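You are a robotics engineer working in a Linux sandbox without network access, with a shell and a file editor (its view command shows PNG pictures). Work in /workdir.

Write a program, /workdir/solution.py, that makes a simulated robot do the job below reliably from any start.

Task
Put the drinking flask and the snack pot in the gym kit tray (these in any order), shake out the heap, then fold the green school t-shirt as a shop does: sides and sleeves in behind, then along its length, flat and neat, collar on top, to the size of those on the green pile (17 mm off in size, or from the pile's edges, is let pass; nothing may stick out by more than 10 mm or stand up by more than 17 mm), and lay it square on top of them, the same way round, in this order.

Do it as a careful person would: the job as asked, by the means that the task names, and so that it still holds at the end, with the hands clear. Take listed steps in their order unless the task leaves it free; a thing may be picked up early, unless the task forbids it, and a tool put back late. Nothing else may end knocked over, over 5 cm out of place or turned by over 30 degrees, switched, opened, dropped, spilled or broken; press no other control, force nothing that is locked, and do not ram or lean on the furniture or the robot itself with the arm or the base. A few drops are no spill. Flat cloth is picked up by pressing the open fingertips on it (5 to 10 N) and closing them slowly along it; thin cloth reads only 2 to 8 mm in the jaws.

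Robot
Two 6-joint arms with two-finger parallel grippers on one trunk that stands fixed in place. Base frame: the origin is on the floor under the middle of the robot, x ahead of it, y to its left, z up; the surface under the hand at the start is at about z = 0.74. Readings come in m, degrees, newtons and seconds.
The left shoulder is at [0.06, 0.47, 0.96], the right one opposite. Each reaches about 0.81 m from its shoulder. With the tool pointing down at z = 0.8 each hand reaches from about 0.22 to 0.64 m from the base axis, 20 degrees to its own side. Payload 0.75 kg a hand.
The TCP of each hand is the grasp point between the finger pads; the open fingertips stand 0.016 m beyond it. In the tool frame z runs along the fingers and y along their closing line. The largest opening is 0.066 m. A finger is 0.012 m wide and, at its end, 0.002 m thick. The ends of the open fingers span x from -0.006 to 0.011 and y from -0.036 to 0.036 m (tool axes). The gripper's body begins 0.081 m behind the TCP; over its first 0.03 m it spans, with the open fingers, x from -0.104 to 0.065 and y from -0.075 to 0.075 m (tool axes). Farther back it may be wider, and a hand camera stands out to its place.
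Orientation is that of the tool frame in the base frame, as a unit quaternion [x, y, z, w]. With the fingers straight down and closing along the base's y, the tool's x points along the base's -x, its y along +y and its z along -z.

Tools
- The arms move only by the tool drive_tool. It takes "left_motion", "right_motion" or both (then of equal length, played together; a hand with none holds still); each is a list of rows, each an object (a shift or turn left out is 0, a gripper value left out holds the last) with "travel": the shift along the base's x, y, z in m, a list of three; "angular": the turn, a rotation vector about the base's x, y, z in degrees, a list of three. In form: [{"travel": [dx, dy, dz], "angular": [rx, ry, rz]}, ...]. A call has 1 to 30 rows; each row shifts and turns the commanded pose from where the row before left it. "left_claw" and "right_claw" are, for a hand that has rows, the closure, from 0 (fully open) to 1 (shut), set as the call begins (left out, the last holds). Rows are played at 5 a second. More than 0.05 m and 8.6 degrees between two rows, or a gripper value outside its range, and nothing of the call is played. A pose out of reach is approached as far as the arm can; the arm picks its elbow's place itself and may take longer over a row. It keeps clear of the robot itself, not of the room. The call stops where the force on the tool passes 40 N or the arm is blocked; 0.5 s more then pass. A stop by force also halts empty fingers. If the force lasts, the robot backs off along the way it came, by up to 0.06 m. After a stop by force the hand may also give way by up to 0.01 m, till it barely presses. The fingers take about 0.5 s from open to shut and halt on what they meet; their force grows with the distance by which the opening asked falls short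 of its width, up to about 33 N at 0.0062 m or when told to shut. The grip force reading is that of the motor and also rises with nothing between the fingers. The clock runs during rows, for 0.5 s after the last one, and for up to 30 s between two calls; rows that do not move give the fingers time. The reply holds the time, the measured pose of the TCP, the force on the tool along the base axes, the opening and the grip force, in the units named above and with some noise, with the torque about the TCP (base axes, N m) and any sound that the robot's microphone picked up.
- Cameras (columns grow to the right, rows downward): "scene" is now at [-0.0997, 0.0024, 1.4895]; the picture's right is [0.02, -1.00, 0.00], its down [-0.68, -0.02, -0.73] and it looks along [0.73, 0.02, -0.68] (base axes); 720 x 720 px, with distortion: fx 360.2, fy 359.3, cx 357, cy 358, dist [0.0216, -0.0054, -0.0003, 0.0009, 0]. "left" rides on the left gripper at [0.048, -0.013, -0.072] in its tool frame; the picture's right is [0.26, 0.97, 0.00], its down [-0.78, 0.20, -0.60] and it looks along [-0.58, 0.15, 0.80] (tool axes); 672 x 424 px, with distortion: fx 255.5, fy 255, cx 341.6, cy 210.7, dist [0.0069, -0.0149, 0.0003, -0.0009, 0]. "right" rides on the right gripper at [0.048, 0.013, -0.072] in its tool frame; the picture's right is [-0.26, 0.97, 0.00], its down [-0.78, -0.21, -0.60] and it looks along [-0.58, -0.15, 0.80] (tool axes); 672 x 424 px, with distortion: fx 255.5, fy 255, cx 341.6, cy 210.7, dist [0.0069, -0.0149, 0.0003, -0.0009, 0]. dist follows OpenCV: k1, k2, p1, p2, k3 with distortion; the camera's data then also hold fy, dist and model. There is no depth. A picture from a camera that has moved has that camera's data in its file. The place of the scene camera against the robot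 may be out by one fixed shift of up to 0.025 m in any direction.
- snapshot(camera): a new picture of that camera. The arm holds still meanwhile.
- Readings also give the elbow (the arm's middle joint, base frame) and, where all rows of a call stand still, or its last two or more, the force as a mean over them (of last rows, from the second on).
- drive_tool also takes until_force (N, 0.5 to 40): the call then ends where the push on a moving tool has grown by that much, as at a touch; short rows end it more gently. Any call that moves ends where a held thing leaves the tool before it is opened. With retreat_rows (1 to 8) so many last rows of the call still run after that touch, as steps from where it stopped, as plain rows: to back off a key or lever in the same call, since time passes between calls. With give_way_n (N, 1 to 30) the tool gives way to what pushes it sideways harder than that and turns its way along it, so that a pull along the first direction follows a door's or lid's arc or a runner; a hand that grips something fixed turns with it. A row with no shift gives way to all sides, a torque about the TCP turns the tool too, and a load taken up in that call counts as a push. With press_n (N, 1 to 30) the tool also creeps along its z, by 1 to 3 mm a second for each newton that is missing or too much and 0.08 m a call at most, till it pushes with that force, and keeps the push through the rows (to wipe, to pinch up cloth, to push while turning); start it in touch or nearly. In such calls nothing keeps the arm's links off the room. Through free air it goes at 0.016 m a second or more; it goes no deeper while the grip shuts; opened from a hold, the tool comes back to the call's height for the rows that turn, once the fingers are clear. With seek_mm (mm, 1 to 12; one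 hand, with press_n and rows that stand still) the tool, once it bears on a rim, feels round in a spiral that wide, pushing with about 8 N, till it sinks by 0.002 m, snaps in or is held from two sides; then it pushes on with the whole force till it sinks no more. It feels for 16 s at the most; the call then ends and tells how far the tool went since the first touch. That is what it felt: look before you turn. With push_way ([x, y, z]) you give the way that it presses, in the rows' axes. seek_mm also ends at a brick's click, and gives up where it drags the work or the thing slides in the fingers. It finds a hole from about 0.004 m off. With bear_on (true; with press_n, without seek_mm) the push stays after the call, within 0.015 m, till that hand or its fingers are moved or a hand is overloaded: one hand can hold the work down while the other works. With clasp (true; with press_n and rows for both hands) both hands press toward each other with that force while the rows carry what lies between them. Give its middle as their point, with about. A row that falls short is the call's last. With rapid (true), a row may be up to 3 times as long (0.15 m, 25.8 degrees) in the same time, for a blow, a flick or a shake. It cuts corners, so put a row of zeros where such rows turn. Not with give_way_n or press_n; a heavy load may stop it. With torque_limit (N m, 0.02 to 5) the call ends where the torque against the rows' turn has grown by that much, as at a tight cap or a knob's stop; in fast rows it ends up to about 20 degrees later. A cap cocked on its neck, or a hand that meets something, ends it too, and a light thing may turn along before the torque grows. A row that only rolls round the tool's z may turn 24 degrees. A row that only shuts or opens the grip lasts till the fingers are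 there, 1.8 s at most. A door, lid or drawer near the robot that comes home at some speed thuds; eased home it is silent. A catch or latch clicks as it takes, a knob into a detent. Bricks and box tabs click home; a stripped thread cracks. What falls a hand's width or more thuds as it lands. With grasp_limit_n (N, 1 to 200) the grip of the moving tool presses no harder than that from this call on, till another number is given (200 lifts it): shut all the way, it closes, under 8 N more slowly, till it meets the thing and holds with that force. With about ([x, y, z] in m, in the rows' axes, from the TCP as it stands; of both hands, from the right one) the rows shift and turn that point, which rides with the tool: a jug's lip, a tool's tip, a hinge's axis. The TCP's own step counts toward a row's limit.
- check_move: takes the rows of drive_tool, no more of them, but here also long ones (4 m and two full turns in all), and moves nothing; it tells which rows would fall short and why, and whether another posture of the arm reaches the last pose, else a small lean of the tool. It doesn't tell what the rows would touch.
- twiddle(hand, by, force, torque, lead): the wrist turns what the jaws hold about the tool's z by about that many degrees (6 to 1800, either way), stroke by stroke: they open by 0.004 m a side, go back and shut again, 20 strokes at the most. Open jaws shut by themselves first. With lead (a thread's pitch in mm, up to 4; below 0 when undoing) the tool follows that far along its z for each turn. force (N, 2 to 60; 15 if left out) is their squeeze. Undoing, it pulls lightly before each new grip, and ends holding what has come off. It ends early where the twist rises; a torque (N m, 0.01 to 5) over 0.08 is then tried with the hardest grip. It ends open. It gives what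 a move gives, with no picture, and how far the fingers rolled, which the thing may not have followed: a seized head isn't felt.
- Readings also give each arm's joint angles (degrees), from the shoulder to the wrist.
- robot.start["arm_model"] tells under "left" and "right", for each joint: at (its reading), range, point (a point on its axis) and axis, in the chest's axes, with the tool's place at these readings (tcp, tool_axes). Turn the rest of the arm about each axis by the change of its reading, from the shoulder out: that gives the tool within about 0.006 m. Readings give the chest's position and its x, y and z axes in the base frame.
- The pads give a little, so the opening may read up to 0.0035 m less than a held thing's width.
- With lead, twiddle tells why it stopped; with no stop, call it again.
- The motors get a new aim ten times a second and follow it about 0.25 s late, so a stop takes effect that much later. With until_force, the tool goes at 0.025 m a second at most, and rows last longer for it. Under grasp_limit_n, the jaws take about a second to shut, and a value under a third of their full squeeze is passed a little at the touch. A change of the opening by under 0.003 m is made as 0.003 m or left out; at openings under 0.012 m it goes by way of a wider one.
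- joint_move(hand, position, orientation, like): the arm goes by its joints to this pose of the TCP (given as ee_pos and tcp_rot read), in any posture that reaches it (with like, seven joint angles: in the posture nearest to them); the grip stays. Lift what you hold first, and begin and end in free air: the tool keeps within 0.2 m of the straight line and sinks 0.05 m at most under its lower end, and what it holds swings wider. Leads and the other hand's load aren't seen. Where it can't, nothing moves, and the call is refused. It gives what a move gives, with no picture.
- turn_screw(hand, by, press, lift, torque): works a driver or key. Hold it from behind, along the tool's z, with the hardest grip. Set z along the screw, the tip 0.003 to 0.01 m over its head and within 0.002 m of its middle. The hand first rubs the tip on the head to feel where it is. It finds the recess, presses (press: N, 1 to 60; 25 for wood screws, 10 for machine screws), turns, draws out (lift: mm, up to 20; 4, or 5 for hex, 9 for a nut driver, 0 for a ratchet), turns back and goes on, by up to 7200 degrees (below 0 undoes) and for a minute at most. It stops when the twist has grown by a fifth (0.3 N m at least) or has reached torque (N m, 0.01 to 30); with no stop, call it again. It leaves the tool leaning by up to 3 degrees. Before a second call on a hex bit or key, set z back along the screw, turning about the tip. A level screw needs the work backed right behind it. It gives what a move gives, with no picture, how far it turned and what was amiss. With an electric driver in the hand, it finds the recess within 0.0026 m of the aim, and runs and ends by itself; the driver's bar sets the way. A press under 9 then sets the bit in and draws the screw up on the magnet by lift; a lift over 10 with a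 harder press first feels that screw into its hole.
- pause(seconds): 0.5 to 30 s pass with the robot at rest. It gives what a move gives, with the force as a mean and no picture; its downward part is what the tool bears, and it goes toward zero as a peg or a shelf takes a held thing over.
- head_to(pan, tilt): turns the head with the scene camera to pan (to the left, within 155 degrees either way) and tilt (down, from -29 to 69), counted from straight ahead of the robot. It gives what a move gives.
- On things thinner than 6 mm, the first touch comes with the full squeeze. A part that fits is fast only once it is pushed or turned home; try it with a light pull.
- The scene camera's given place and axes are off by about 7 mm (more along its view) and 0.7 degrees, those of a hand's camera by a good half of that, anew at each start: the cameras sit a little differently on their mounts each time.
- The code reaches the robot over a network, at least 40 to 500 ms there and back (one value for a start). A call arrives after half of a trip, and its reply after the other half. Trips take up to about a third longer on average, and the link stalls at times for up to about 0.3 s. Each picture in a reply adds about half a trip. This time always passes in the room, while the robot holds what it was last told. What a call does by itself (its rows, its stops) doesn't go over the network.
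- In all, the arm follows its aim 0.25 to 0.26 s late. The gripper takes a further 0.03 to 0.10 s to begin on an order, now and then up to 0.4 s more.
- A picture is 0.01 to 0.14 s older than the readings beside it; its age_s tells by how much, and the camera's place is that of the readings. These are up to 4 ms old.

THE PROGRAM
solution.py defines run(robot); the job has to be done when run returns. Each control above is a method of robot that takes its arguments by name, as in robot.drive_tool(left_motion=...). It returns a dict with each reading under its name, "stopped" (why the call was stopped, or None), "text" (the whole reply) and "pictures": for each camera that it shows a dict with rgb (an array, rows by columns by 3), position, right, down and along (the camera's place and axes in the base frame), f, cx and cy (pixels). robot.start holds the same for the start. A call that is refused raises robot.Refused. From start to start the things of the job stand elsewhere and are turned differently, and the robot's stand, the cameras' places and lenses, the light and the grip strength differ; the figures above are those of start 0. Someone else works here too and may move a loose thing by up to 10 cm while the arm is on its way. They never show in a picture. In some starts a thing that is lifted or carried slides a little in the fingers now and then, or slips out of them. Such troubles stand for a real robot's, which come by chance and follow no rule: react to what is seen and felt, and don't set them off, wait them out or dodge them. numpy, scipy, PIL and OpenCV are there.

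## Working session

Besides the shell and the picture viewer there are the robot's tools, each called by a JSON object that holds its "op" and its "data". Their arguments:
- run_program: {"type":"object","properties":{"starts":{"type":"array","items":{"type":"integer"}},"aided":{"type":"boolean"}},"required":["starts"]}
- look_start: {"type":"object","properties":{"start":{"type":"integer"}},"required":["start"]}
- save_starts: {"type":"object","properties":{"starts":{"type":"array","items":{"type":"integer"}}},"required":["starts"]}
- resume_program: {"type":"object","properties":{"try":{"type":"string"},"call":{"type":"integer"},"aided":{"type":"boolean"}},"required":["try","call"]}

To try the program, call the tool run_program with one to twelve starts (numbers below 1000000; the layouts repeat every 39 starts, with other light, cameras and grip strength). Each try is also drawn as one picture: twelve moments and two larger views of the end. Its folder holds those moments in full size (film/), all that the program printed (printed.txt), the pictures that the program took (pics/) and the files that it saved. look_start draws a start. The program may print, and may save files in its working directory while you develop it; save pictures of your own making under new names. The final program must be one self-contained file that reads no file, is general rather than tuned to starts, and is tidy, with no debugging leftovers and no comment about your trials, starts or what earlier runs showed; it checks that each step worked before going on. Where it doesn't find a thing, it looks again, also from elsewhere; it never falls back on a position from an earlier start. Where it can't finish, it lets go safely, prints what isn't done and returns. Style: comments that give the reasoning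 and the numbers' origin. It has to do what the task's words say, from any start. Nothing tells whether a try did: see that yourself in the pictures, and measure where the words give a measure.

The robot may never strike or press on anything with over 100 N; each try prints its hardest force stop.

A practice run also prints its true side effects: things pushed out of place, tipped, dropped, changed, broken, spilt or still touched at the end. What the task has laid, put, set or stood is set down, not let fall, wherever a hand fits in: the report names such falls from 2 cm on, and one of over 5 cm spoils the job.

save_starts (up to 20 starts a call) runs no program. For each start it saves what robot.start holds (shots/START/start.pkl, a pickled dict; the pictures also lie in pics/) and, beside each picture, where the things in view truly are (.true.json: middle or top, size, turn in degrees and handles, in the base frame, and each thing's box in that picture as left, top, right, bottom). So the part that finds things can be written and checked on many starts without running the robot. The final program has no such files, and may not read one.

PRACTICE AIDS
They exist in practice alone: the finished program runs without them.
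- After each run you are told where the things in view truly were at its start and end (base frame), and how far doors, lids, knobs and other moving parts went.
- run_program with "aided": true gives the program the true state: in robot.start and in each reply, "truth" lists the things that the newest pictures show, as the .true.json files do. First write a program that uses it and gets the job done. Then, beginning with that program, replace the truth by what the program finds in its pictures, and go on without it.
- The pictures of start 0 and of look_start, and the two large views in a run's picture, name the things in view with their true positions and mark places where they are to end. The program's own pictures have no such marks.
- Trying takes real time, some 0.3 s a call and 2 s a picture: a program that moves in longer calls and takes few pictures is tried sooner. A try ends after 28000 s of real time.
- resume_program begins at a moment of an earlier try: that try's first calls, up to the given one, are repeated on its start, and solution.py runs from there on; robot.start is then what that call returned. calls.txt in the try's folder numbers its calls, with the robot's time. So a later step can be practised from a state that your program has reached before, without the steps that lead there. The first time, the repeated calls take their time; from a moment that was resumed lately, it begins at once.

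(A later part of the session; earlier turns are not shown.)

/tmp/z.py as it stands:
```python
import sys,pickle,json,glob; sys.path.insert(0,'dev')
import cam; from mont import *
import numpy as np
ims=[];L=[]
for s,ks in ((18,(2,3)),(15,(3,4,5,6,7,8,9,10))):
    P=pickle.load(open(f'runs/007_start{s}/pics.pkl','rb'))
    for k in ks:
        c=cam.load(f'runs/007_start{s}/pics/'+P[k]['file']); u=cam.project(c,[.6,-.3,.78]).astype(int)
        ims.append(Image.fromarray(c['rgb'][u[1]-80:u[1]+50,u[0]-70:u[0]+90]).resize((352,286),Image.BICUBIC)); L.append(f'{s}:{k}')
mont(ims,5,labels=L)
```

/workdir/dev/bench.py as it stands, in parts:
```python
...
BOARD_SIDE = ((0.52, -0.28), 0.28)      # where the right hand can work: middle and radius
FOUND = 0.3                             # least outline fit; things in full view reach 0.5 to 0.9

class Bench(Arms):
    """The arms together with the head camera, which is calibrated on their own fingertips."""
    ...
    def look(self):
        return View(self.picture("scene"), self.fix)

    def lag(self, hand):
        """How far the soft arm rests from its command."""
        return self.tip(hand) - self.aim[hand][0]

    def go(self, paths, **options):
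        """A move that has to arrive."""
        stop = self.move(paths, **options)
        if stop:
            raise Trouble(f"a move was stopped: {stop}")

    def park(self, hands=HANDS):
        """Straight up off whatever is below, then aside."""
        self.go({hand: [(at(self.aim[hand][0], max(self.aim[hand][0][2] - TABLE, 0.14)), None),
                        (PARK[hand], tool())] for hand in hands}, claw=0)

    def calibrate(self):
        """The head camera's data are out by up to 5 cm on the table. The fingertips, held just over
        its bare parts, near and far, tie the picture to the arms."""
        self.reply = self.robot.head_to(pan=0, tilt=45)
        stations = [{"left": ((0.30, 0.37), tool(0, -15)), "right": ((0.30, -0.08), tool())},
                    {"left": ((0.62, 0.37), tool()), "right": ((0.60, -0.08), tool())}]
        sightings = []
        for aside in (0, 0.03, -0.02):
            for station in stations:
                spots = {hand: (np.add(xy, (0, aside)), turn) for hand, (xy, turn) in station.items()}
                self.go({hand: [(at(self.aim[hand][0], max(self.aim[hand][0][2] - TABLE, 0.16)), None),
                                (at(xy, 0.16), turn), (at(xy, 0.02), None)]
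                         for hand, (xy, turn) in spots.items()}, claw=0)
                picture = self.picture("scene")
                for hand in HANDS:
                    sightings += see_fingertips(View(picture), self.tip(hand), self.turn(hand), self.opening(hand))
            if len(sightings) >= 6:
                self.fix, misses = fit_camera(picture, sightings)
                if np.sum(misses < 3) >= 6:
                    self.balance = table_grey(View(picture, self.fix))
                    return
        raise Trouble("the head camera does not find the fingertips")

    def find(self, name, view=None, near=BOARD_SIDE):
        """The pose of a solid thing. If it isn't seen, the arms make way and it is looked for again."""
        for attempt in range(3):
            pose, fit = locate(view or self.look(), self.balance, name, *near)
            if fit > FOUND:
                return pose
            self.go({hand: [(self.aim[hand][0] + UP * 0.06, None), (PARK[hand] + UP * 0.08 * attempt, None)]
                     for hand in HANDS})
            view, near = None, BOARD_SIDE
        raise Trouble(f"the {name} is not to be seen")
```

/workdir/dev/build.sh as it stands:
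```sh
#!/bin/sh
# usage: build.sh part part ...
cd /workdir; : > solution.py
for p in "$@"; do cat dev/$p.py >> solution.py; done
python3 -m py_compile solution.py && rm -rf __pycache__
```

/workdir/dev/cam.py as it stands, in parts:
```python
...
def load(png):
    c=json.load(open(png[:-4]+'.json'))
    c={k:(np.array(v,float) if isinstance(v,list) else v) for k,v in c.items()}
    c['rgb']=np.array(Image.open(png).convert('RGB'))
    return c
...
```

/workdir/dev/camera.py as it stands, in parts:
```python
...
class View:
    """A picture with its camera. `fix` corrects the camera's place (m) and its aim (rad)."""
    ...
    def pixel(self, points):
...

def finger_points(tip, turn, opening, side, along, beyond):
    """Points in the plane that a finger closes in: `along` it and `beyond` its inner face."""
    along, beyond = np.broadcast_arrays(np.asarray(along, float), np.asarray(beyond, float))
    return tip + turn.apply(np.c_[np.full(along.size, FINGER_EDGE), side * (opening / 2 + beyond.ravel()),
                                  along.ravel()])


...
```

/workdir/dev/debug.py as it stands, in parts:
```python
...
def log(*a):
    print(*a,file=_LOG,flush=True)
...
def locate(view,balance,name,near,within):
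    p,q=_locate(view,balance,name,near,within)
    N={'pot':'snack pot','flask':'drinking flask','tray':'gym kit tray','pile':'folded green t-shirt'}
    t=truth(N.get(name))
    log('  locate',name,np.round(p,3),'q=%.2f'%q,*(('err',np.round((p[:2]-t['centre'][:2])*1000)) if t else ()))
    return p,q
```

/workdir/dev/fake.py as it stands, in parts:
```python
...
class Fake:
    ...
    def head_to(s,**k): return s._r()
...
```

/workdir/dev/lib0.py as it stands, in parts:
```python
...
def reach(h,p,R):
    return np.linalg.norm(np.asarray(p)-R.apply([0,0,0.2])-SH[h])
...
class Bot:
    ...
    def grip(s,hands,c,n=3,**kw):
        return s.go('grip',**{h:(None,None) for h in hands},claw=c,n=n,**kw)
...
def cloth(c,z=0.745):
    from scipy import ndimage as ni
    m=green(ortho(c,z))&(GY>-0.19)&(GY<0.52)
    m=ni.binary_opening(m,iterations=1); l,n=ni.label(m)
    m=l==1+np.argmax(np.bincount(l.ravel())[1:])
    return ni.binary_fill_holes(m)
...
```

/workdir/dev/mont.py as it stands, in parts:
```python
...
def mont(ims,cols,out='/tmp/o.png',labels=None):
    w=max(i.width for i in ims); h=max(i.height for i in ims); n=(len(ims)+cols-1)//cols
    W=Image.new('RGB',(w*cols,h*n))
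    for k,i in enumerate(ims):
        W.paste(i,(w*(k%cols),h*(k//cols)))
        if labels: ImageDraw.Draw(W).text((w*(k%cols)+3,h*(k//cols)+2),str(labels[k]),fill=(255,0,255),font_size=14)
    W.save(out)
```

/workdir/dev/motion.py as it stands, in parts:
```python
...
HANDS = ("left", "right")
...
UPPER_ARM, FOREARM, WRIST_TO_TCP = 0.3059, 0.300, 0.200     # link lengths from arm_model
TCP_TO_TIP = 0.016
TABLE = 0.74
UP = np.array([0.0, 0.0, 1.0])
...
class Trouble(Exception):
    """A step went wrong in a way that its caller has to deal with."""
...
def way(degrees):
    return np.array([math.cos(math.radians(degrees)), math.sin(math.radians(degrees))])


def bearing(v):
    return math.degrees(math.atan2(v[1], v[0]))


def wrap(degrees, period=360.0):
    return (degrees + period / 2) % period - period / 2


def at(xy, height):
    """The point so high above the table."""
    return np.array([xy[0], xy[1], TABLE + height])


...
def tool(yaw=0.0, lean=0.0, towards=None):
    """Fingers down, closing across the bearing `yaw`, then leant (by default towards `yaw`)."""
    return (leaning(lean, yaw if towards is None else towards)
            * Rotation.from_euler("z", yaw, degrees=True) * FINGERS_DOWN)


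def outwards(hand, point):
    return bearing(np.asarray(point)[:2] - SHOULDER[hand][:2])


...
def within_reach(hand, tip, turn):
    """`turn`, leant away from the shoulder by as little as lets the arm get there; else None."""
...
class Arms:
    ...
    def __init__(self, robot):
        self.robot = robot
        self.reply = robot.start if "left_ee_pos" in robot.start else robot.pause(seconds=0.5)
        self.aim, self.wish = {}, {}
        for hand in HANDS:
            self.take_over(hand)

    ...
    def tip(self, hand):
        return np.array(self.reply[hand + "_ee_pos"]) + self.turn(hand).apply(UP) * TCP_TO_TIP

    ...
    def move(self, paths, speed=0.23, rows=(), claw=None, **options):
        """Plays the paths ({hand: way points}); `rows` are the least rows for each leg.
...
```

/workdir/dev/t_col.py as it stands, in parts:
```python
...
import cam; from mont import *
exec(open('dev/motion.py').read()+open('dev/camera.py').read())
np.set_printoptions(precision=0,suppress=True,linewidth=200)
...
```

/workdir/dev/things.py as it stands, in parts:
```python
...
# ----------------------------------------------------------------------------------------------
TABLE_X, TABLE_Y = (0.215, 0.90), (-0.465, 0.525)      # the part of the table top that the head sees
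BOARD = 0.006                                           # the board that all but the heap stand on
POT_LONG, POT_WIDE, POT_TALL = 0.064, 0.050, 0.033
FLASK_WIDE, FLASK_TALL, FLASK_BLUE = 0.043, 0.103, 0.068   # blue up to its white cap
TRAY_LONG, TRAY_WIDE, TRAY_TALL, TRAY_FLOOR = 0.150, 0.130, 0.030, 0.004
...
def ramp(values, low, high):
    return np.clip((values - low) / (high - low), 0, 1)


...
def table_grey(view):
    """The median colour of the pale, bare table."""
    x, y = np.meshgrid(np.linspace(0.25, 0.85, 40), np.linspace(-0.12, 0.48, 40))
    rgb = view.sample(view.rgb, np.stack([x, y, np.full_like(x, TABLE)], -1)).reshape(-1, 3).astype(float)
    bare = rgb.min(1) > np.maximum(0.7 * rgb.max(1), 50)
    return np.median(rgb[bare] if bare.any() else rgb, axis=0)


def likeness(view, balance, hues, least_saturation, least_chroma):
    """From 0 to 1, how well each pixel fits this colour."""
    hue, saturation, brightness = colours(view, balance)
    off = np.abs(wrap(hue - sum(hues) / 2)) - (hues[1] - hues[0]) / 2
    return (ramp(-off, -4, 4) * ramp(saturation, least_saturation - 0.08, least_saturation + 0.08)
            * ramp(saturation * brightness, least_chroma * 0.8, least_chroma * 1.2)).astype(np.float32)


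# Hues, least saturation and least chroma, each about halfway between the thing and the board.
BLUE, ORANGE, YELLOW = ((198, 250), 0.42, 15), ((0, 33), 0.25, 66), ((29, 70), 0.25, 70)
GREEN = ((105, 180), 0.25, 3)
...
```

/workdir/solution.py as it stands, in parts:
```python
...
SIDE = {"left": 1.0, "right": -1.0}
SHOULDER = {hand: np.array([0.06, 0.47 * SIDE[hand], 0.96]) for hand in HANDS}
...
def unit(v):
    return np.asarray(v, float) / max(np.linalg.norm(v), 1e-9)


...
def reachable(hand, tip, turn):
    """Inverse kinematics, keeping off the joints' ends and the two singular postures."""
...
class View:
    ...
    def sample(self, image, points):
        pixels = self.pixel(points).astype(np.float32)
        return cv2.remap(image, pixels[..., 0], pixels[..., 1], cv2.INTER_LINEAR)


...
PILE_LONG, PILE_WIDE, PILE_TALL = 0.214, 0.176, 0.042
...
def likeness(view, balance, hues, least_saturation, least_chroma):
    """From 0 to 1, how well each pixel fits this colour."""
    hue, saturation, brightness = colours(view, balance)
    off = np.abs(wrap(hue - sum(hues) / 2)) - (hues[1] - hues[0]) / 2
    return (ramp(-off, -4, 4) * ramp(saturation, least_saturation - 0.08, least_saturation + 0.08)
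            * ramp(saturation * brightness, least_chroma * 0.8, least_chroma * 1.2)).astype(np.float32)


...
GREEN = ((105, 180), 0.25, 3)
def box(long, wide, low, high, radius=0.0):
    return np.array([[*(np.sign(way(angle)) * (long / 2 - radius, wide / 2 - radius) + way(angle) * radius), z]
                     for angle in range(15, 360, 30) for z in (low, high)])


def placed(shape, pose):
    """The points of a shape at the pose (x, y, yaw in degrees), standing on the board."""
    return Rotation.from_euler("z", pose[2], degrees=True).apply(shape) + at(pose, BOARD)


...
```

View /tmp/o.png

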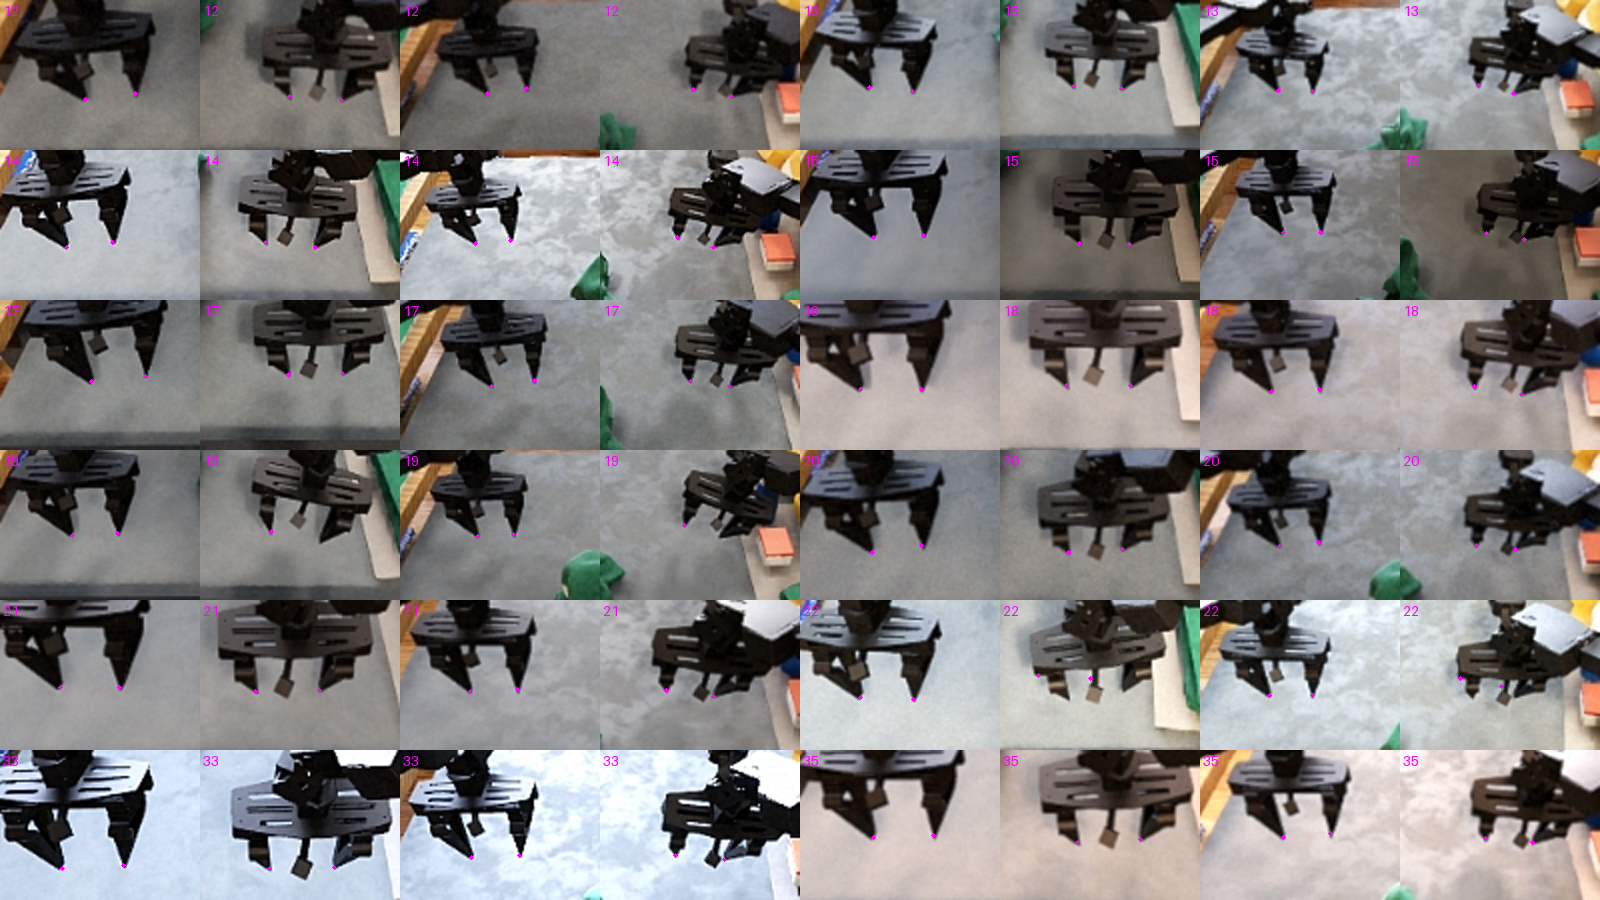

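```bash
cd /workdir; python3 - <<'E'
s=open('dev/camera.py').read()
a=s.index('def finger_points')
s=s[:a]+'''def finger_fit(view, tip, turn, opening, side, shifts):
    """How well one open finger, a dark wedge against the table, fits at each shift in the picture."""
    def darkness(along, beyond):
        along, beyond = np.broadcast_arrays(np.atleast_1d(along), beyond)
        points = tip + turn.apply(np.c_[np.full(along.size, FINGER_EDGE), side * (opening / 2 + beyond), along])
        spots = view.pixel(points)[None] + shifts[:, None]
        return ndimage.map_coordinates(dark, [spots[..., 1], spots[..., 0]], order=1).mean(1)

    grey = cv2.cvtColor(view.rgb, cv2.COLOR_RGB2GRAY).astype(np.float32)
    column, row = np.round(view.pixel(tip)).astype(int)
    bright = np.percentile(grey[max(row - 30, 0):row + 30, max(column - 40, 0):column + 40], 70)
    dark = np.clip((0.85 - grey / bright) / 0.65, 0, 1)
    back = np.linspace(0.002, 0.022, 6)
    beside = darkness(-back[:4], -0.006) + darkness(-back[:3], 0.010 + 0.6 * back[:3])
    return darkness(-back, 0.001 + 0.2 * back) - beside / 3 - darkness(0.005, np.array([-0.002, 0.001, 0.004])) / 2


FINGER_EDGE = 0.006     # tool x of the finger's edge that faces the head: half its width


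def square(reach, step):
    steps = np.arange(-reach, reach + step / 2, step)
    return np.stack(np.meshgrid(steps, steps), -1).reshape(-1, 2)


def see_fingertips(shots):
    """For each shot (hand, view, tip, turn, opening) that shows both fingers: the hand, the point
    between their ends and its pixel. All are off by about the same shift, that of the camera."""
    shifts = square(30, 1.0)                        # 25 mm, 7 mm and 0.7 degrees, with room to spare
    fits = [ndimage.maximum_filter(finger_fit(*shot[1:], side, shifts).reshape(61, 61), 5)
            for shot in shots for side in (1, -1)]
    shifts = shifts[np.argmax(ndimage.gaussian_filter(sum(fits), 1))] + square(5, 0.25)
    found = []
    for hand, view, tip, turn, opening in shots:
        fits = np.array([finger_fit(view, tip, turn, opening, side, shifts) for side in (1, -1)])
        if fits.max(1).min() > 0.35:
            point = tip + turn.apply((FINGER_EDGE, 0, 0))
            found.append((hand, point, view.pixel(point) + shifts[fits.argmax(1)].mean(0)))
    return found


def fit_camera(picture, sightings):
    """The correction of the head camera, and of each arm's readings, that puts the fingertips where
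    they were seen. Also gives by how many pixels each sighting is missed."""
    hands, points, pixels = (np.array(part) for part in zip(*sightings))
    likely = np.array([0.016] * 3 + [math.radians(0.7)] * 3 + [0.004] * 4)

    def misses(fix):
        offsets = np.where((hands == "left")[:, None], [*fix[6:8], 0], [*fix[8:], 0])
        return View(picture, fix[:6]).pixel(points + offsets) - pixels

    fix = optimize.least_squares(lambda fix: np.r_[misses(fix).ravel(), fix / likely * 0.7], np.zeros(10),
                                 x_scale=likely, loss="soft_l1", f_scale=1.5).x
    return fix[:6], {"left": np.r_[fix[6:8], 0], "right": np.r_[fix[8:], 0]}, np.linalg.norm(misses(fix), axis=1)
'''
open('dev/camera.py','w').write(s)

s=open('dev/things.py').read()
s=s.replace('''    off = np.abs(wrap(hue - sum(hues) / 2))''','''    hue = hue - 10 * ramp(brightness, 220, 255)     # overexposed, the warm colours turn yellower
    off = np.abs(wrap(hue - sum(hues) / 2))''')
s=s.replace("((0, 33), 0.25, 66), ((29, 70), 0.25, 70)","((-5, 25), 0.25, 66), ((28, 70), 0.25, 70)")
s=s.replace("TABLE_X, TABLE_Y = (0.215, 0.90), (-0.465, 0.525)","TABLE_X, TABLE_Y = (0.215, 0.90), (-0.45, 0.52)")
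open('dev/things.py','w').write(s)

s=open('dev/motion.py').read()
s=s.replace('''        self.aim, self.wish = {}, {}
''','''        self.aim, self.wish = {}, {}
        self.offset = {hand: np.zeros(3) for hand in HANDS}     # from the readings to the truth
''')
s=s.replace('''np.array(self.reply[hand + "_ee_pos"]) + self.turn(hand).apply(UP) * TCP_TO_TIP''','''self.reply[hand + "_ee_pos"] + self.offset[hand] + self.turn(hand).apply(UP) * TCP_TO_TIP''')
open('dev/motion.py','w').write(s)

s=open('dev/bench.py').read()
a=s.index('    def calibrate'); b=s.index('    def find')
s=s[:a]+'''    def settle(self, tips):
        """Sends the hands on by what their soft joints have left undone."""
        missing = {hand: tip - self.tip(hand) for hand, tip in tips.items()}
        if max(map(np.linalg.norm, missing.values())) > 0.003:
            self.go({hand: [(self.aim[hand][0] + np.clip(missing[hand], -0.025, 0.025), None)] for hand in tips})

    def calibrate(self):
        """The head camera's data are out by up to 5 cm on the table. The fingertips, held just over
        its bare parts, near and far, tie the picture to the arms."""
        self.reply = self.robot.head_to(pan=0, tilt=45)
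        stations = [{"left": (0.29, 0.37), "right": (0.28, -0.10)}, {"left": (0.56, 0.38), "right": (0.47, -0.12)}]
        facing = tool(0, -15)       # leant towards the head, the fingers are seen at full length
        shots = []
        for aside in (0, 0.02, -0.02):
            for station in stations:
                self.go({hand: [(at(self.aim[hand][0], max(self.aim[hand][0][2] - TABLE, 0.15)), None),
                                (at(np.add(xy, (-abs(aside), aside)), 0.15), facing),
                                (at(np.add(xy, (-abs(aside), aside)), 0.02), None)]
                         for hand, xy in station.items()}, claw=0)
                picture = self.picture("scene")
                shots += [(hand, View(picture), self.tip(hand), self.turn(hand), self.opening(hand)) for hand in HANDS]
            sightings = see_fingertips(shots)
            if len(sightings) >= 4:
                fix, offset, misses = fit_camera(picture, sightings)
                if np.sum(misses < 2) >= 4:
                    self.fix, self.offset, self.balance = fix, offset, table_grey(View(picture, fix))
                    for hand in HANDS:
                        self.aim[hand] = (self.aim[hand][0] + offset[hand], self.aim[hand][1])
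                    return
        raise Trouble("the head camera does not find the fingertips")

'''+s[b:]
s=s.replace("FOUND = 0.3  ","FOUND = 0.35 ")
open('dev/bench.py','w').write(s)
E
cat > dev/stow.py <<'E'


# ----------------------------------------------------------------------------------------------
# The flask and the pot go in the tray
# ----------------------------------------------------------------------------------------------
# For each thing: its width in the jaws, the height of the grip, and its place in the tray
# (ahead, left). Staggered, the two leave room for the open fingers.
STOWED = {"pot": (POT_WIDE, 0.024, (-0.026, 0.006)), "flask": (FLASK_WIDE, 0.052, (0.034, -0.024))}
STOW_LEAN = 22          # lifts the far side of the gripper's body over the flask
OVER_ALL = 0.15         # fingertips this high clear the flask and hide nothing below from the head
CARRY = 0.045           # clears the tray's wall, and is less than a harmful fall
RISING_LAG = 0.017      # a rising arm comes to rest about this much below its command


def turned(offset, yaw):
    return offset[0] * way(yaw) + offset[1] * way(yaw + 90)


def in_tray(pose, tray):
    ahead, left = turned(pose[:2] - tray[:2], -tray[2])
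    return abs(ahead) < TRAY_LONG / 2 - 0.008 and abs(left) < TRAY_WIDE / 2 - 0.008


def stow(bench, names=("pot", "flask"), hand="right"):
    """Ends only when both are seen in the tray, with the hand away."""
    for attempt in range(8):
        bench.park()
        view = bench.look()
        tray = bench.find("tray", view)
        poses = {name: bench.find(name, view) for name in names}
        left_out = [name for name in names if not in_tray(poses[name], tray)]
        if not left_out:
            return
        for name in left_out:
            tray = take(bench, hand, name, poses[name])
            if tray is not None:
                set_down(bench, hand, name, tray)
            back = bench.tip(hand) - bench.turn(hand).apply(UP) * 0.08
            bench.go({hand: [(back, None), (at(back, OVER_ALL + RISING_LAG), None)]}, claw=None if tray is not None else 0)
            if tray is None:
                break
    raise Trouble("the flask and the pot are not both in the tray")


def take(bench, hand, name, pose):
    """Grips the thing and returns the tray's pose, or None. Both are looked for once more from
    above the thing, as someone may have moved them."""
    width, grip_height, _ = STOWED[name]
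    for attempt in range(4):
        yaw = outwards(hand, pose) if name == "flask" else pose[2]
        turn = within_reach(hand, at(pose, 0.06), tool(yaw, STOW_LEAN))
        if turn is None:
            raise Trouble(f"the {name} is out of reach")
        along = turn.apply(UP)
        tip = at(pose, BOARD + grip_height) + along * TCP_TO_TIP
        above = tip + along * (TABLE + OVER_ALL - tip[2]) / along[2]
        bench.go({hand: [(above, turn)]}, claw=0)
        view = bench.look()
        before, pose, tray = pose, bench.find(name, view), bench.find("tray", view)
        if (np.linalg.norm(pose[:2] - before[:2]) < 0.012 and np.allclose(bench.aim[hand][0], above)
                and (name == "flask" or abs(wrap(pose[2] - yaw, 180)) < 10)):
            break
    else:
        return None
    tip[:2] += pose[:2] - before[:2]
    # Sideways the lag is much the same below as here; a sinking arm also falls short of reaching out.
    lead = -bench.lag(hand) * (1, 1, 0) + np.r_[way(outwards(hand, tip)) * 0.003, 0]
    bench.go({hand: [(tip + lead - along * 0.07, None), (tip + lead, None)]}, speed=0.15)
    if bench.tip(hand)[2] > tip[2] + 0.014:         # a finger has landed on it
        return None
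    bench.settle({hand: tip})
    bench.go({hand: [(None, None)]}, claw=1)
    return tray if abs(bench.opening(hand) - width) < 0.007 else None


def set_down(bench, hand, name, tray):
    """Carries the held thing low over the wall and stands it in its place."""
    width, _, place = STOWED[name]
    gripped = bench.tip(hand)
    if bench.move({hand: [(gripped + UP * (CARRY + RISING_LAG), None)]}, speed=0.12):
        return
    high = gripped[2] + CARRY - bench.lag(hand)[2]
    for attempt in range(3):
        turn = bench.aim[hand][1]
        if name == "pot":
            turn = Rotation.from_euler("z", tray[2] - bearing(turn.apply((0, 1, 0))) + 90, degrees=True) * turn
        spot = tray[:2] + turned(place, tray[2]) + turn.apply(UP)[:2] * TCP_TO_TIP
        if bench.move({hand: [(np.r_[bench.aim[hand][0][:2], high], None), (np.r_[spot, high], turn)]}, speed=0.12):
            return
        # The hand hides much of the tray now, so only a clear sight of it elsewhere counts.
        seen, fit = locate(bench.look(), bench.balance, "tray", tray, 0.13)
        if fit < FOUND or np.linalg.norm(seen[:2] - tray[:2]) < 0.012:
            break
        tray = seen
    floor = np.r_[spot, gripped[2] + TRAY_FLOOR - 0.003] - bench.lag(hand) * (1, 1, 0)
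    for attempt in range(3):
        # The arm lags as it sinks, so it is sent on by what is missing, till the floor stops it.
        if bench.move({hand: [(floor, None)]}, speed=0.08):
            return
        missing = bench.tip(hand)[2] - gripped[2] - TRAY_FLOOR
        if missing < 0.003:
            break
        floor = floor - UP * min(missing, 0.006)
    bench.go({hand: [(None, None)]}, claw=1 - (width + 0.013) / 0.066)
E
cat >> dev/debug.py <<'E'
def guarded(f):
    def run(robot):
        try: f(robot)
        except Exception as e:
            import traceback; log(traceback.format_exc()); print('ERR',repr(e)[:100])
    return run
E
cat > dev/e5.py <<'E'
@guarded
def run(robot):
    b=Bench(robot)
    b.calibrate(); log('fix',np.round(b.fix*1000,1),{h:np.round(b.offset[h]*1000,1) for h in HANDS})
    stow(b)
E
cat > dev/t_cal.py <<'E'
import sys,pickle,json,glob; sys.path.insert(0,'dev')
import cam; from mont import *
exec(''.join(open(f'dev/{f}.py').read() for f in ('motion','camera','things')))
np.set_printoptions(precision=1,suppress=True,linewidth=220)
ims=[];L=[]
for d in sorted(glob.glob(f'runs/{sys.argv[1]}_start*')):
    s=int(d.split('start')[1]); P=pickle.load(open(d+'/pics.pkl','rb')); S=[]
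    for p in P[:2]:
        c=cam.load(d+'/pics/'+p['file']); V=View(c); r=p['reply']
        for h in HANDS:
            R=Rotation.from_quat(r[h+'_tcp_rot']); tip=np.array(r[h+'_ee_pos'])+R.apply(UP)*TCP_TO_TIP
            S.append((h,V,tip,R,r[h+'_width']))
    F=see_fingertips(S)
    for h,V,tip,R,w in S:
        u=V.pixel(tip).astype(int); K=2; im=cv2.resize(V.rgb[u[1]-45:u[1]+30,u[0]-50:u[0]+50],None,fx=K,fy=K,interpolation=cv2.INTER_CUBIC)
        for _,pt,q in F:
            if np.linalg.norm(pt-tip)<.02: cv2.circle(im,tuple(((q-u+[50,45])*K+.5).astype(int)),2,(255,0,255),-1)
        ims.append(Image.fromarray(im)); L.append(s)
    fix,off,m=fit_camera(c,F); V=View(c,fix); g=table_grey(V)
    T=json.load(open(f'shots/{s%39}/pics/000_scene.true.json'))['things']; t=[x for x in T if x['name']=='snack pot'][0]
    V=View(cam.load(d+'/pics/'+P[2]['file']),fix); p,q=locate(V,g,'pot',[.55,-.25],.15)
    print(s,fix*1000,off['left'][:2]*1000,off['right'][:2]*1000,m,(p[:2]-t['centre'][:2])*1000,round(q,2))
    for p in P[6:7]:
        V=View(cam.load(d+'/pics/'+p['file']),fix); print('      in tray',[round(locate(V,g,n,[.52,-.28],.28)[1],2) for n in ('pot','tray')])
mont(ims,8,labels=L)
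E
python3 dev/t_cal.py 007; python3 - <<'E'
import re
s=open('/tmp/z.py').read()
E
```

```text
12 [15.  15.6 -6.5  1.8 10.5  0.1] [ 0.6 -1. ] [-1.5  0.2] [0.5 0.2 0.6 0.1] [-3.5  0.2] 0.83
      in tray [np.float64(0.72), np.float64(0.73)]
13 [-6.4 -5.3 -7.2 -1.6 -1.4 -4.3] [-1.2  0.8] [ 1.7 -0.5] [0.3 0.3 0.3 0.3] [-0.   1.3] 0.75
      in tray [np.float64(0.37), np.float64(0.43)]
14 [  5.  -10.9  -0.3  -2.9   6.    0.9] [-0.2 -0.7] [-0.2  1.3] [0.2 0.4 0.2 0.4] [-1.5 -2.8] 0.66
      in tray [np.float64(0.58), np.float64(0.19)]
15 [ 12.2   1.4 -12.9  -3.   13.6  10.2] [ 1.2 -1.3] [-1.9  1.2] [0.2 0.5 0.4 0.4] [ 1.6 -5.2] 0.8
      in tray [np.float64(0.73), np.float64(0.75)]
17 [-26.4  20.3  -2.8  -0.   -2.1  -7. ] [0.4 0.5] [ 0.9 -1.7] [0.2 0.9 0.3 1.1] [-0.2  1.4] 0.85
      in tray [np.float64(0.31), np.float64(0.54)]
18 [-10.   -0.9  -7.6  -4.7  -6.2  -2.6] [-1.5  1.3] [ 2.2 -1.2] [0.4 0.6 0.4 0.7] [-0.9  3.8] 0.86
      in tray [np.float64(0.87), np.float64(0.69)]
19 [  3.8 -11.9  -7.1   6.2  15.4   5.3] [-1.1  0.6] [0.9 0.1] [0.4 1.2 0.8 1.9] [-8.4  5. ] 0.8
20 [ 7.5 -4.2  5.2 -1.2  6.4 -1.1] [ 0.5 -2.5] [-1.   2.8] [0.3 0.3 0.3 0.3] [-1.  -4.7] 0.73
      in tray [np.float64(0.67), np.float64(0.67)]
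21 [-13.9  -9.1   4.5  -6.8  -3.4  -0.6] [ 1.1 -0.1] [-0.3  0.6] [0.2 0.2 0.1 0.3] [ 1.3 -3.3] 0.87
      in tray [np.float64(0.79), np.float64(0.81)]
22 [ 0.5 -1.7 -4.5 -5.3 -4.  -9.1] [-0.9 -0.1] [0.9 0.2] [0.4 0.6 0.5 0.8] [2.3 2.8] 0.82
      in tray [np.float64(0.81), np.float64(0.46)]
33 [25.5  0.4 -0.7  1.9  2.6 -3. ] [-0.4 -2. ] [-0.9  2. ] [0.2 0.3 0.2 0.3] [-0.6 -4.7] 0.79
      in tray [np.float64(0.79), np.float64(0.85)]
35 [-0.4  8.1 -9.9 -6.6  0.5  9.9] [-0.  -0.4] [ 0.  -0.1] [0.4 0.4 0.7 0.6] [-0.1 -4.7] 0.76
```

```bash
cd /workdir; cat > dev/cloth.py <<'E'


# ----------------------------------------------------------------------------------------------
# Seeing the shirt
# ----------------------------------------------------------------------------------------------
CELL = 0.002
PLAN = np.stack(np.meshgrid(np.arange(0.19, 0.93, CELL), np.arange(-0.46, 0.52, CELL), indexing="ij"), -1)


def from_plan(cells):
    return PLAN[0, 0] + np.asarray(cells, float) * CELL


def to_plan(points):
    return (np.asarray(points, float) - PLAN[0, 0]) / CELL


class Cloth:
    """The shirt as the head sees it, drawn from straight above as if it were `height` thick."""

    def __init__(self, view, balance, pile, height=0.005):
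        ground = np.dstack([PLAN, np.full(PLAN.shape[:2], TABLE + height)])
        green = likeness(view, balance, *GREEN)
        if pile is not None:
            hull = cv2.convexHull(view.pixel(placed(box(PILE_LONG + 0.02, PILE_WIDE + 0.02, 0, PILE_TALL), pile))
                                  .astype(np.int32))
            cv2.fillConvexPoly(green, hull, 0)
        self.green = view.sample(green, ground)
        self.rgb = view.sample(view.rgb, ground)
        parts, count = ndimage.label(ndimage.binary_closing(self.green > 0.5, iterations=2))
        sizes = np.bincount(parts.ravel(), minlength=2)[1:]
        self.mask = ndimage.binary_fill_holes(parts == 1 + np.argmax(sizes))
        self.area = self.mask.sum() * CELL ** 2
        if self.area < 0.008:
            raise Trouble("the shirt is not to be seen")
        self.points = PLAN[self.mask]
        self.middle = self.points.mean(0)
        yellow = view.sample(likeness(view, balance, (40, 80), 0.3, 45), ground)
        self.sun = PLAN[(yellow > 0.5) & self.mask]
        outline = max(cv2.findContours(self.mask.astype(np.uint8), cv2.RETR_EXTERNAL, cv2.CHAIN_APPROX_NONE)[0], key=len)
        outline = ndimage.gaussian_filter1d(from_plan(outline[:, 0, ::-1]), 1.5, axis=0, mode="wrap")
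        run = np.r_[0, np.cumsum(np.linalg.norm(np.diff(outline, axis=0), axis=1))]
        self.outline = np.stack([np.interp(np.arange(0, run[-1], CELL), run, part) for part in outline.T], -1)

    def inwards(self, point, radius=0.04):
        """From a point of the outline into the cloth."""
        return unit(self.points[np.linalg.norm(self.points - point, axis=1) < radius].mean(0) - point)

    def corners(self, radius=0.04):
        """The outline's points where the cloth fills under 140 degrees of a circle round them."""
        disc = cv2.getStructuringElement(cv2.MORPH_ELLIPSE, (2 * round(radius / CELL) + 1,) * 2).astype(np.float32)
        filled = cv2.filter2D(self.mask.astype(np.float32), -1, disc / disc.sum())
        angles = 360 * ndimage.map_coordinates(filled, to_plan(self.outline).T, order=1)
        sharpest = (angles == ndimage.minimum_filter1d(angles, 31, mode="wrap")) & (angles < 140)
        return self.outline[sharpest], angles[sharpest]

    def grip_at(self, corner, inset=0.018):
        """Where to pinch this corner, and the bearing that the fingers close across."""
        inwards = self.inwards(corner)
        return corner + inwards * inset, bearing(inwards)
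E
cat > dev/handle.py <<'E'


# ----------------------------------------------------------------------------------------------
# Handling cloth
# ----------------------------------------------------------------------------------------------
HOVER = 0.035
HANGING = 0.50          # the fingertips' height at which the spread shirt hangs clear of the table
NEAR_EDGE = 0.25        # nearer than this the gripper's body would meet the robot's own platform


def pinch_turn(hand, xy, yaw):
    """The tool's turn for a pinch: both fingertips level, closing as nearly across `yaw` as the
    reach allows. None if it is out of reach."""
    out = outwards(hand, xy)
    yaw = out + wrap(yaw - out, 180)
    for steepest in (25, 48):
        for share in np.linspace(0, 1, 7):
            for lean in range(0, steepest + 1, 3):
                turn = tool(yaw + (out - yaw) * share, lean)
                if all(reachable(hand, at(xy, height), turn) for height in (-0.015, 0.02)):
                    return turn
    return None


def yaw_of(turn):
    return bearing(turn.apply((0, 1, 0))) - 90


def pinch(bench, grips, opening=0.042, floor=0.0):
    """Presses the open fingertips on the cloth and shuts them. grips: {hand: (xy, yaw)}.
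    Returns the hands that hold cloth."""
    turns = {hand: pinch_turn(hand, *grip) for hand, grip in grips.items()}
    if None in turns.values():
        raise Trouble("the cloth is out of reach")
    spots = {hand: at(grip[0], floor) for hand, grip in grips.items()}
    bench.go({hand: [(spots[hand] + UP * 0.11, turns[hand]), (spots[hand] + UP * HOVER, None)] for hand in grips},
             claw=1 - opening / 0.066)
    # The arm gives 1.2 N a millimetre, so a command 6 mm beyond the touch presses with about 7 N.
    bench.go({hand: [(spots[hand] - UP * 0.004 - bench.lag(hand), None)] for hand in grips}, speed=0.1)
    bench.go({hand: [(bench.aim[hand][0] + UP * 1e-4, None)] for hand in grips}, rows=[3], claw=1)
    return [hand for hand in grips if bench.opening(hand) > 0.0008]


def aloft(hand, xy, height, yaw):
    """A way point with the tool leant outwards the more the higher it is, to keep the elbow bent."""
    return at(xy, height), tool(yaw, 80 * ramp(height, 0.03, HANGING), outwards(hand, xy))


def shake(bench, hands, times=2):
    return bench.move({hand: [(bench.aim[hand][0] - UP * 0.1, None), (None, None),
                              (bench.aim[hand][0], None), (None, None)] * times for hand in hands},
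                      speed=0.7, rapid=True)


def let_go(bench, hands):
    bench.go({hand: [(bench.aim[hand][0] + UP * 1e-4, None)] for hand in hands}, rows=[1], claw=0.45)
    bench.park(hands)


def draw_out(bench, hand="left"):
    """Lifts the shirt by one point, shakes it and draws it across the table. What trails is the
    point farthest from the grip, so a corner of the hem or the end of a sleeve."""
    start, end = np.array([0.45, -0.04]), np.array([0.32, 0.42])
    roll = yaw_of(bench.aim[hand][1]) - outwards(hand, bench.aim[hand][0])

    def over(share, height):
        xy = start + (end - start) * share
        return aloft(hand, xy, height, outwards(hand, xy) + roll)

    return (bench.move({hand: [(bench.aim[hand][0] + UP * 0.08, None), over(0.25, 0.56)]})
            or shake(bench, [hand])
            or bench.move({hand: [over(0, 0.54), over(0.08, 0.42), over(0.55, 0.17), over(1, 0.025)]}))


def spread(bench, width=None, lead=0.0):
    """Lifts the shirt by two points, shakes it, flings it forward and draws it in over the table.
    The hands end `width` apart, or as far as the cloth lets them; the left one `lead` nearer."""
    span = bench.aim["left"][0][:2] - bench.aim["right"][0][:2]
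    yaws = {hand: yaw_of(bench.aim[hand][1]) + 90 - bearing(span) for hand in HANDS}
    yaws = {hand: np.clip(wrap(yaw + SIDE[hand] * 40), -110, 110) - SIDE[hand] * 40 for hand, yaw in yaws.items()}

    def both(x, height, wide, aside=0.0):
        middle = max(wide / 2 - 0.13, 0.06) + aside
        return {hand: aloft(hand, (x + abs(lead) / 2 - SIDE[hand] * lead / 2, middle + SIDE[hand] * wide / 2),
                            height, yaws[hand]) for hand in HANDS}

    def paths(*stations):
        return {hand: [station[hand] for station in stations] for hand in HANDS}

    wide = width or np.linalg.norm(span)
    off = {hand: (bench.aim[hand][0] + UP * 0.08, None) for hand in HANDS}
    stop = bench.move(paths(off, both(0.42, HANGING, wide, 0.03)))
    while width is None and not stop and wide < 0.56:
        before = bench.tip("left")[1] - bench.tip("right")[1]
        stop = bench.move(paths(both(0.42, HANGING, wide + 0.04, 0.03)), rows=[2])
        gained = bench.tip("left")[1] - bench.tip("right")[1] - before
        log('gained',round(gained,4),'now',round(before+gained,3))
        wide += 0.04
        if gained < 0.025:
            wide = before + gained - 0.015
            stop = stop or bench.move(paths(both(0.42, HANGING, wide, 0.03)))
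            break
    stop = stop or shake(bench, HANDS)
    bench.look()
    stop = stop or bench.move(paths(both(0.60 - abs(lead) / 2, 0.46, wide, 0.03), both(0.56 - abs(lead) / 2, 0.33, wide, 0.03),
                                    both(0.48 - abs(lead) / 2, 0.17, wide, 0.02), both(0.38, 0.08, wide, 0.01),
                                    both(NEAR_EDGE, 0.02, wide)),
                              speed=0.7, rows=[2, 2, 2, 3, 4], rapid=True)
    return stop
E
cat > dev/e6.py <<'E'
def gap(a0,a1,b0,b1):
    t=np.linspace(0,1,25)[:,None]
    return np.linalg.norm((a0+(a1-a0)*t)[:,None]-(b0+(b1-b0)*t)[None],axis=2).min()
def share_out(a,b):
    best=None
    for l,r in ((a,b),(b,a)):
        tl,tr=pinch_turn('left',*l),pinch_turn('right',*r)
        if tl is None or tr is None: continue
        if gap(SHOULDER['left'][:2],l[0],SHOULDER['right'][:2],r[0])<0.17: continue
        cost=max(np.linalg.norm(l[0]-SHOULDER['left'][:2]),np.linalg.norm(r[0]-SHOULDER['right'][:2]))
        if best is None or cost<best[0]: best=(cost,{'left':l,'right':r})
    return best and best[1]
@guarded
def run(robot):
    b=Bench(robot)
    b.calibrate(); log('fix',np.round(b.fix*1000,1),{h:np.round(b.offset[h]*1000,1) for h in HANDS})
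    pickle.dump((b.fix,b.offset,b.balance),open('cal.pkl','wb'))
    try: stow(b)
    except Trouble as e: log('STOW FAILED',e); print('stow failed'); b.park()
    v=b.look(); pile=b.find('pile',v,((.38,-.31),.13))
    def see(h=0.005): return Cloth(b.look(),b.balance,pile,h)
    c=Cloth(v,b.balance,pile,0.012)
    C,A=c.corners(0.03); C=np.array([p for p in C if c.inwards(p)[0]>-0.6 and pinch_turn('left',*c.grip_at(p))])
    if not len(C): C=c.outline[[np.argmax(c.outline[:,1])]]
    tip=C[np.argmax(np.linalg.norm(C-c.middle,axis=1))]
    for k in range(3):
        log('ONE',np.round(tip,3))
        if pinch(b,{'left':c.grip_at(tip)}): draw_out(b)
        c=see(); here=b.tip('left')[:2]
        tip=c.outline[np.argmax(np.linalg.norm(c.outline-here,axis=1))]; L=np.linalg.norm(tip-here); log('strip',round(L,3))
        if L>0.43 and b.opening('left')>0.0008: break
        let_go(b,['left'])
    if not pinch(b,{'right':c.grip_at(tip)}): log('MISS')
    for k in range(3):
        log('TWO',k,spread(b))
        ends=[b.tip(h)[:2] for h in HANDS]; let_go(b,HANDS); c=see()
        if k==2: break
        C,A=c.corners(); log('corners',np.round(C,3).tolist(),np.round(A))
        far=sorted([p for p in C if p[0]>0.40],key=lambda p:-p[0])
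        near=[min(C,key=lambda p:np.linalg.norm(p-e)) for e in ends]
        pairs=[]
        if len(far)>1 and k>0:
            l,r=max(far,key=lambda p:p[0]+p[1]),max(far,key=lambda p:p[0]-p[1])
            if np.linalg.norm(l-r)>0.28: pairs.append((l,r))
        for f in far: pairs+=[(f,e) for e in sorted(near,key=lambda e:np.linalg.norm(e-f))]
        pairs.append(near)
        G=next(g for g in (share_out(c.grip_at(p),c.grip_at(q)) for p,q in pairs) if g)
        log('PAIR',{h:np.round(g[0],3) for h,g in G.items()})
        got=pinch(b,G)
        if len(got)<2:
            log('MISS',got); pinch(b,{h:(g[0]+way(g[1])*0.01,g[1]) for h,g in G.items() if h not in got},0.066)
    for p,t in ((at((.25,-.1),0),tool(0)),(at((.23,-.1),0),tool(0)),(at((.21,-.1),0),tool(0)),(at((.25,-.1),0),tool(0,20)),(at((.25,-.1),0),tool(0,35)),(at((.27,-.31),.05),tool(0,30)),(at((.27,-.31),.05),tool(0,50))):
        a=b.aim['right']; d=(p-t.apply(UP)*.016)-(a[0]-a[1].apply(UP)*.016)
        r=robot.check_move(right_motion=[dict(travel=d.tolist(),angular=(t*a[1].inv()).as_rotvec(degrees=True).tolist())]); log(np.round(p,2),r['text'][:300])
E
dev/build.sh motion camera things bench stow cloth handle debug e6; cat > /tmp/t/dry.py <<'E'
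import sys; sys.path[:0]=['/workdir/dev','/workdir']; sys.dont_write_bytecode=True
import solution,fake,cam,pickle
from solution import *
def cal(s): s.balance=table_grey(s.look())
solution.Bench.calibrate=cal
solution.stow=lambda b:b.park()
F=fake.Fake(); b=Bench(F); b.calibrate(); b.park()
c=Cloth(b.look(),b.balance,np.array([.39,-.29,0])); print(c.area,c.corners())
pinch(b,{'left':((.41,.24),-80)}); draw_out(b); pinch(b,{'right':((.45,-.06),100)}); spread(b); let_go(b,HANDS)
pinch(b,{'left':((.25,-.17),30),'right':((.62,-.1),140)}); spread(b,.37,.09); let_go(b,HANDS)
pinch(b,{'left':((.62,.1),170),'right':((.25,-.1),40)}); spread(b,.37,-.09); let_go(b,HANDS)
E
cd /tmp/t; python3 dry.py 2>&1 | cut -c1-170
```

```text
  pic ?
[   0|  2.6] park         L [0.33 0.4  0.96] e=[0 0 0] l=0 F=[0 0 1] w=66.0 R [ 0.33 -0.42  0.96] e=[0 0 0] l=0 F=[0 0 0] w=66.0 
  pic ?
0.032908 (array([[0.3663076 , 0.19412757],
       [0.53922585, 0.07696566],
       [0.57232977, 0.11947534],
       [0.59759736, 0.19207854],
       [0.42269417, 0.29351579]]), array([132.2031 , 118.01343, 130.85359, 116.90602, 113.83358],
      dtype=float32))
[   0|  5.8] pinch        L [0.41  0.24  0.775] e=[0 0 0] l=0 F=[0 0 1] w=42.0 
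[   0|  7.0] pinch        L [0.41  0.24  0.736] e=[0 0 0] l=0 F=[0 0 1] w=42.0 
[   0|  8.4] pinch        L [0.41  0.24  0.736] e=[0 0 0] l=0 F=[0 0 1] w=3.0 
[   0| 12.0] draw_out     L [0.418 0.075 1.3  ] e=[0 0 0] l=80 F=[0 0 1] w=3.0 
Traceback (most recent call last):
  File "/tmp/t/dry.py", line 9, in <module>
    pinch(b,{'left':((.41,.24),-80)}); draw_out(b); pinch(b,{'right':((.45,-.06),100)}); spread(b); let_go(b,HANDS)
                                       ~~~~~~~~^^^
  File "/workdir/solution.py", line 708, in draw_out
    or shake(bench, [hand])
       ~~~~~^^^^^^^^^^^^^^^
  File "/workdir/solution.py", line 687, in shake
    return bench.move({hand: [(bench.aim[hand][0] - UP * 0.1, None), (None, None),
           ~~~~~~~~~~^^^^^^^^^^^^^^^^^^^^^^^^^^^^^^^^^^^^^^^^^^^^^^^^^^^^^^^^^^^^^
  File "/workdir/solution.py", line 760, in _lmove
    stop=_move(s,paths,*a,**k); r=s.reply
  File "/workdir/solution.py", line 169, in move
    poses, wish = self.plan(paths, speed, rows, options.get("rapid", False))
                  ~~~~~~~~~^^^^^^^^^^^^^^^^^^^^^^^^^^^^^^^^^^^^^^^^^^^^^^^^^
  File "/workdir/solution.py", line 142, in plan
    steps = {hand: self.leg(hand, poses[hand][-1][0], wish[hand], *ends[hand], count)
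                   ~~~~~~~~^^^^^^^^^^^^^^^^^^^^^^^^^^^^^^^^^^^^^^^^^^^^^^^^^^^^^^^^^^
  File "/workdir/solution.py", line 162, in leg
    raise Trouble(f"the {hand} hand cannot reach {np.round(point, 3)}")
solution.Trouble: the left hand cannot reach [0.418 0.075 1.2  ]
```

```bash
cd /workdir; cat > /tmp/z.py <<'E'
exec(open('dev/motion.py').read())
def sp(hand,tip,turn):
    wrist=tip-turn.apply(UP)*.216-SHOULDER[hand]; span=np.linalg.norm(wrist)
    if span>.605: return '  --  '
    rise=math.atan2(math.hypot(wrist[0],wrist[1]),wrist[2]); fore=rise+math.acos((FOREARM**2+span**2-UPPER_ARM**2)/(2*FOREARM*span))
    l=Rotation.from_euler("ZY",[math.atan2(wrist[1],wrist[0]),fore]).inv()*turn
    return '%2.0f/%3.0f'%(span*100,np.degrees(np.arctan2(l.apply(UP)[0],l.apply(UP)[2])))
for d in (.38,.45,.53,.6,.66,.72):
    for h in (.1,.25,.4,.5,.56):
        print(d,h,*[sp('left',np.array([.06+d,.47,.74+h]),tool(0,l)) for l in (0,15,30,45,55,65,75,90)])
E
python3 /tmp/z.py
```

```text
0.38 0.1 39/ 54 34/ 33 28/ 10 23/-16 20/-36 19/-58 18/-80 20/-108
0.38 0.25 45/ 81 40/ 62 35/ 43 29/ 22 25/  6 22/-12 19/-32 17/-66
0.38 0.4 55/111 51/ 91 46/ 72 40/ 52 37/ 38 33/ 23 29/  7 24/-20
0.38 0.5   --   59/117 54/ 93 49/ 71 45/ 56 41/ 41 38/ 26 32/  1
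0.38 0.56   --     --   59/111 54/ 84 51/ 68 47/ 52 43/ 36 38/ 12
0.45 0.1 46/ 61 40/ 39 35/ 15 30/-10 27/-29 26/-48 25/-67 26/-93
0.45 0.25 51/ 86 46/ 65 41/ 44 35/ 21 31/  5 28/-13 26/-32 24/-61
0.45 0.4 60/123 55/ 95 50/ 73 45/ 50 41/ 35 37/ 19 34/  2 30/-24
0.45 0.5   --     --   58/ 96 53/ 70 49/ 54 45/ 38 41/ 22 36/ -4
0.45 0.56   --     --     --   58/ 85 54/ 67 50/ 50 46/ 33 41/  8
0.53 0.1 54/ 73 48/ 48 43/ 23 38/ -2 35/-20 34/-37 33/-54 34/-78
0.53 0.25 58/ 99 53/ 73 47/ 48 42/ 24 39/  7 36/-10 33/-28 32/-54
0.53 0.4   --     --   56/ 78 50/ 52 47/ 36 43/ 19 40/  2 36/-24
0.53 0.5   --     --     --   57/ 75 54/ 56 50/ 38 46/ 21 42/ -5
0.53 0.56   --     --     --     --   58/ 72 55/ 51 51/ 33 46/  7
0.6 0.1   --   55/ 59 50/ 32 45/  6 42/-11 41/-28 40/-44 40/-66
0.6 0.25   --   59/ 87 54/ 56 48/ 30 45/ 12 42/ -5 40/-22 39/-47
0.6 0.4   --     --     --   56/ 58 52/ 40 49/ 22 46/  5 42/-21
0.6 0.5   --     --     --     --   58/ 63 55/ 42 52/ 24 48/ -3
0.6 0.56   --     --     --     --     --   59/ 59 56/ 37 51/  9
0.66 0.1   --     --   56/ 43 51/ 15 48/ -2 47/-19 46/-35 46/-56
0.66 0.25   --     --   59/ 70 54/ 37 51/ 19 48/  2 46/-15 45/-39
0.66 0.4   --     --     --     --   57/ 47 54/ 28 51/  9 48/-16
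0.66 0.5   --     --     --     --     --   59/ 52 56/ 30 52/  2
0.66 0.56   --     --     --     --     --     --   60/ 48 56/ 15
0.72 0.1   --     --     --   57/ 28 54/  9 53/ -8 52/-24 52/-45
0.72 0.25   --     --     --   60/ 52 56/ 29 54/ 10 52/ -7 50/-31
0.72 0.4   --     --     --     --     --   59/ 39 56/ 18 54/ -9
0.72 0.5   --     --     --     --     --     --     --   58/ 11
0.72 0.56   --     --     --     --     --     --     --     --  
```

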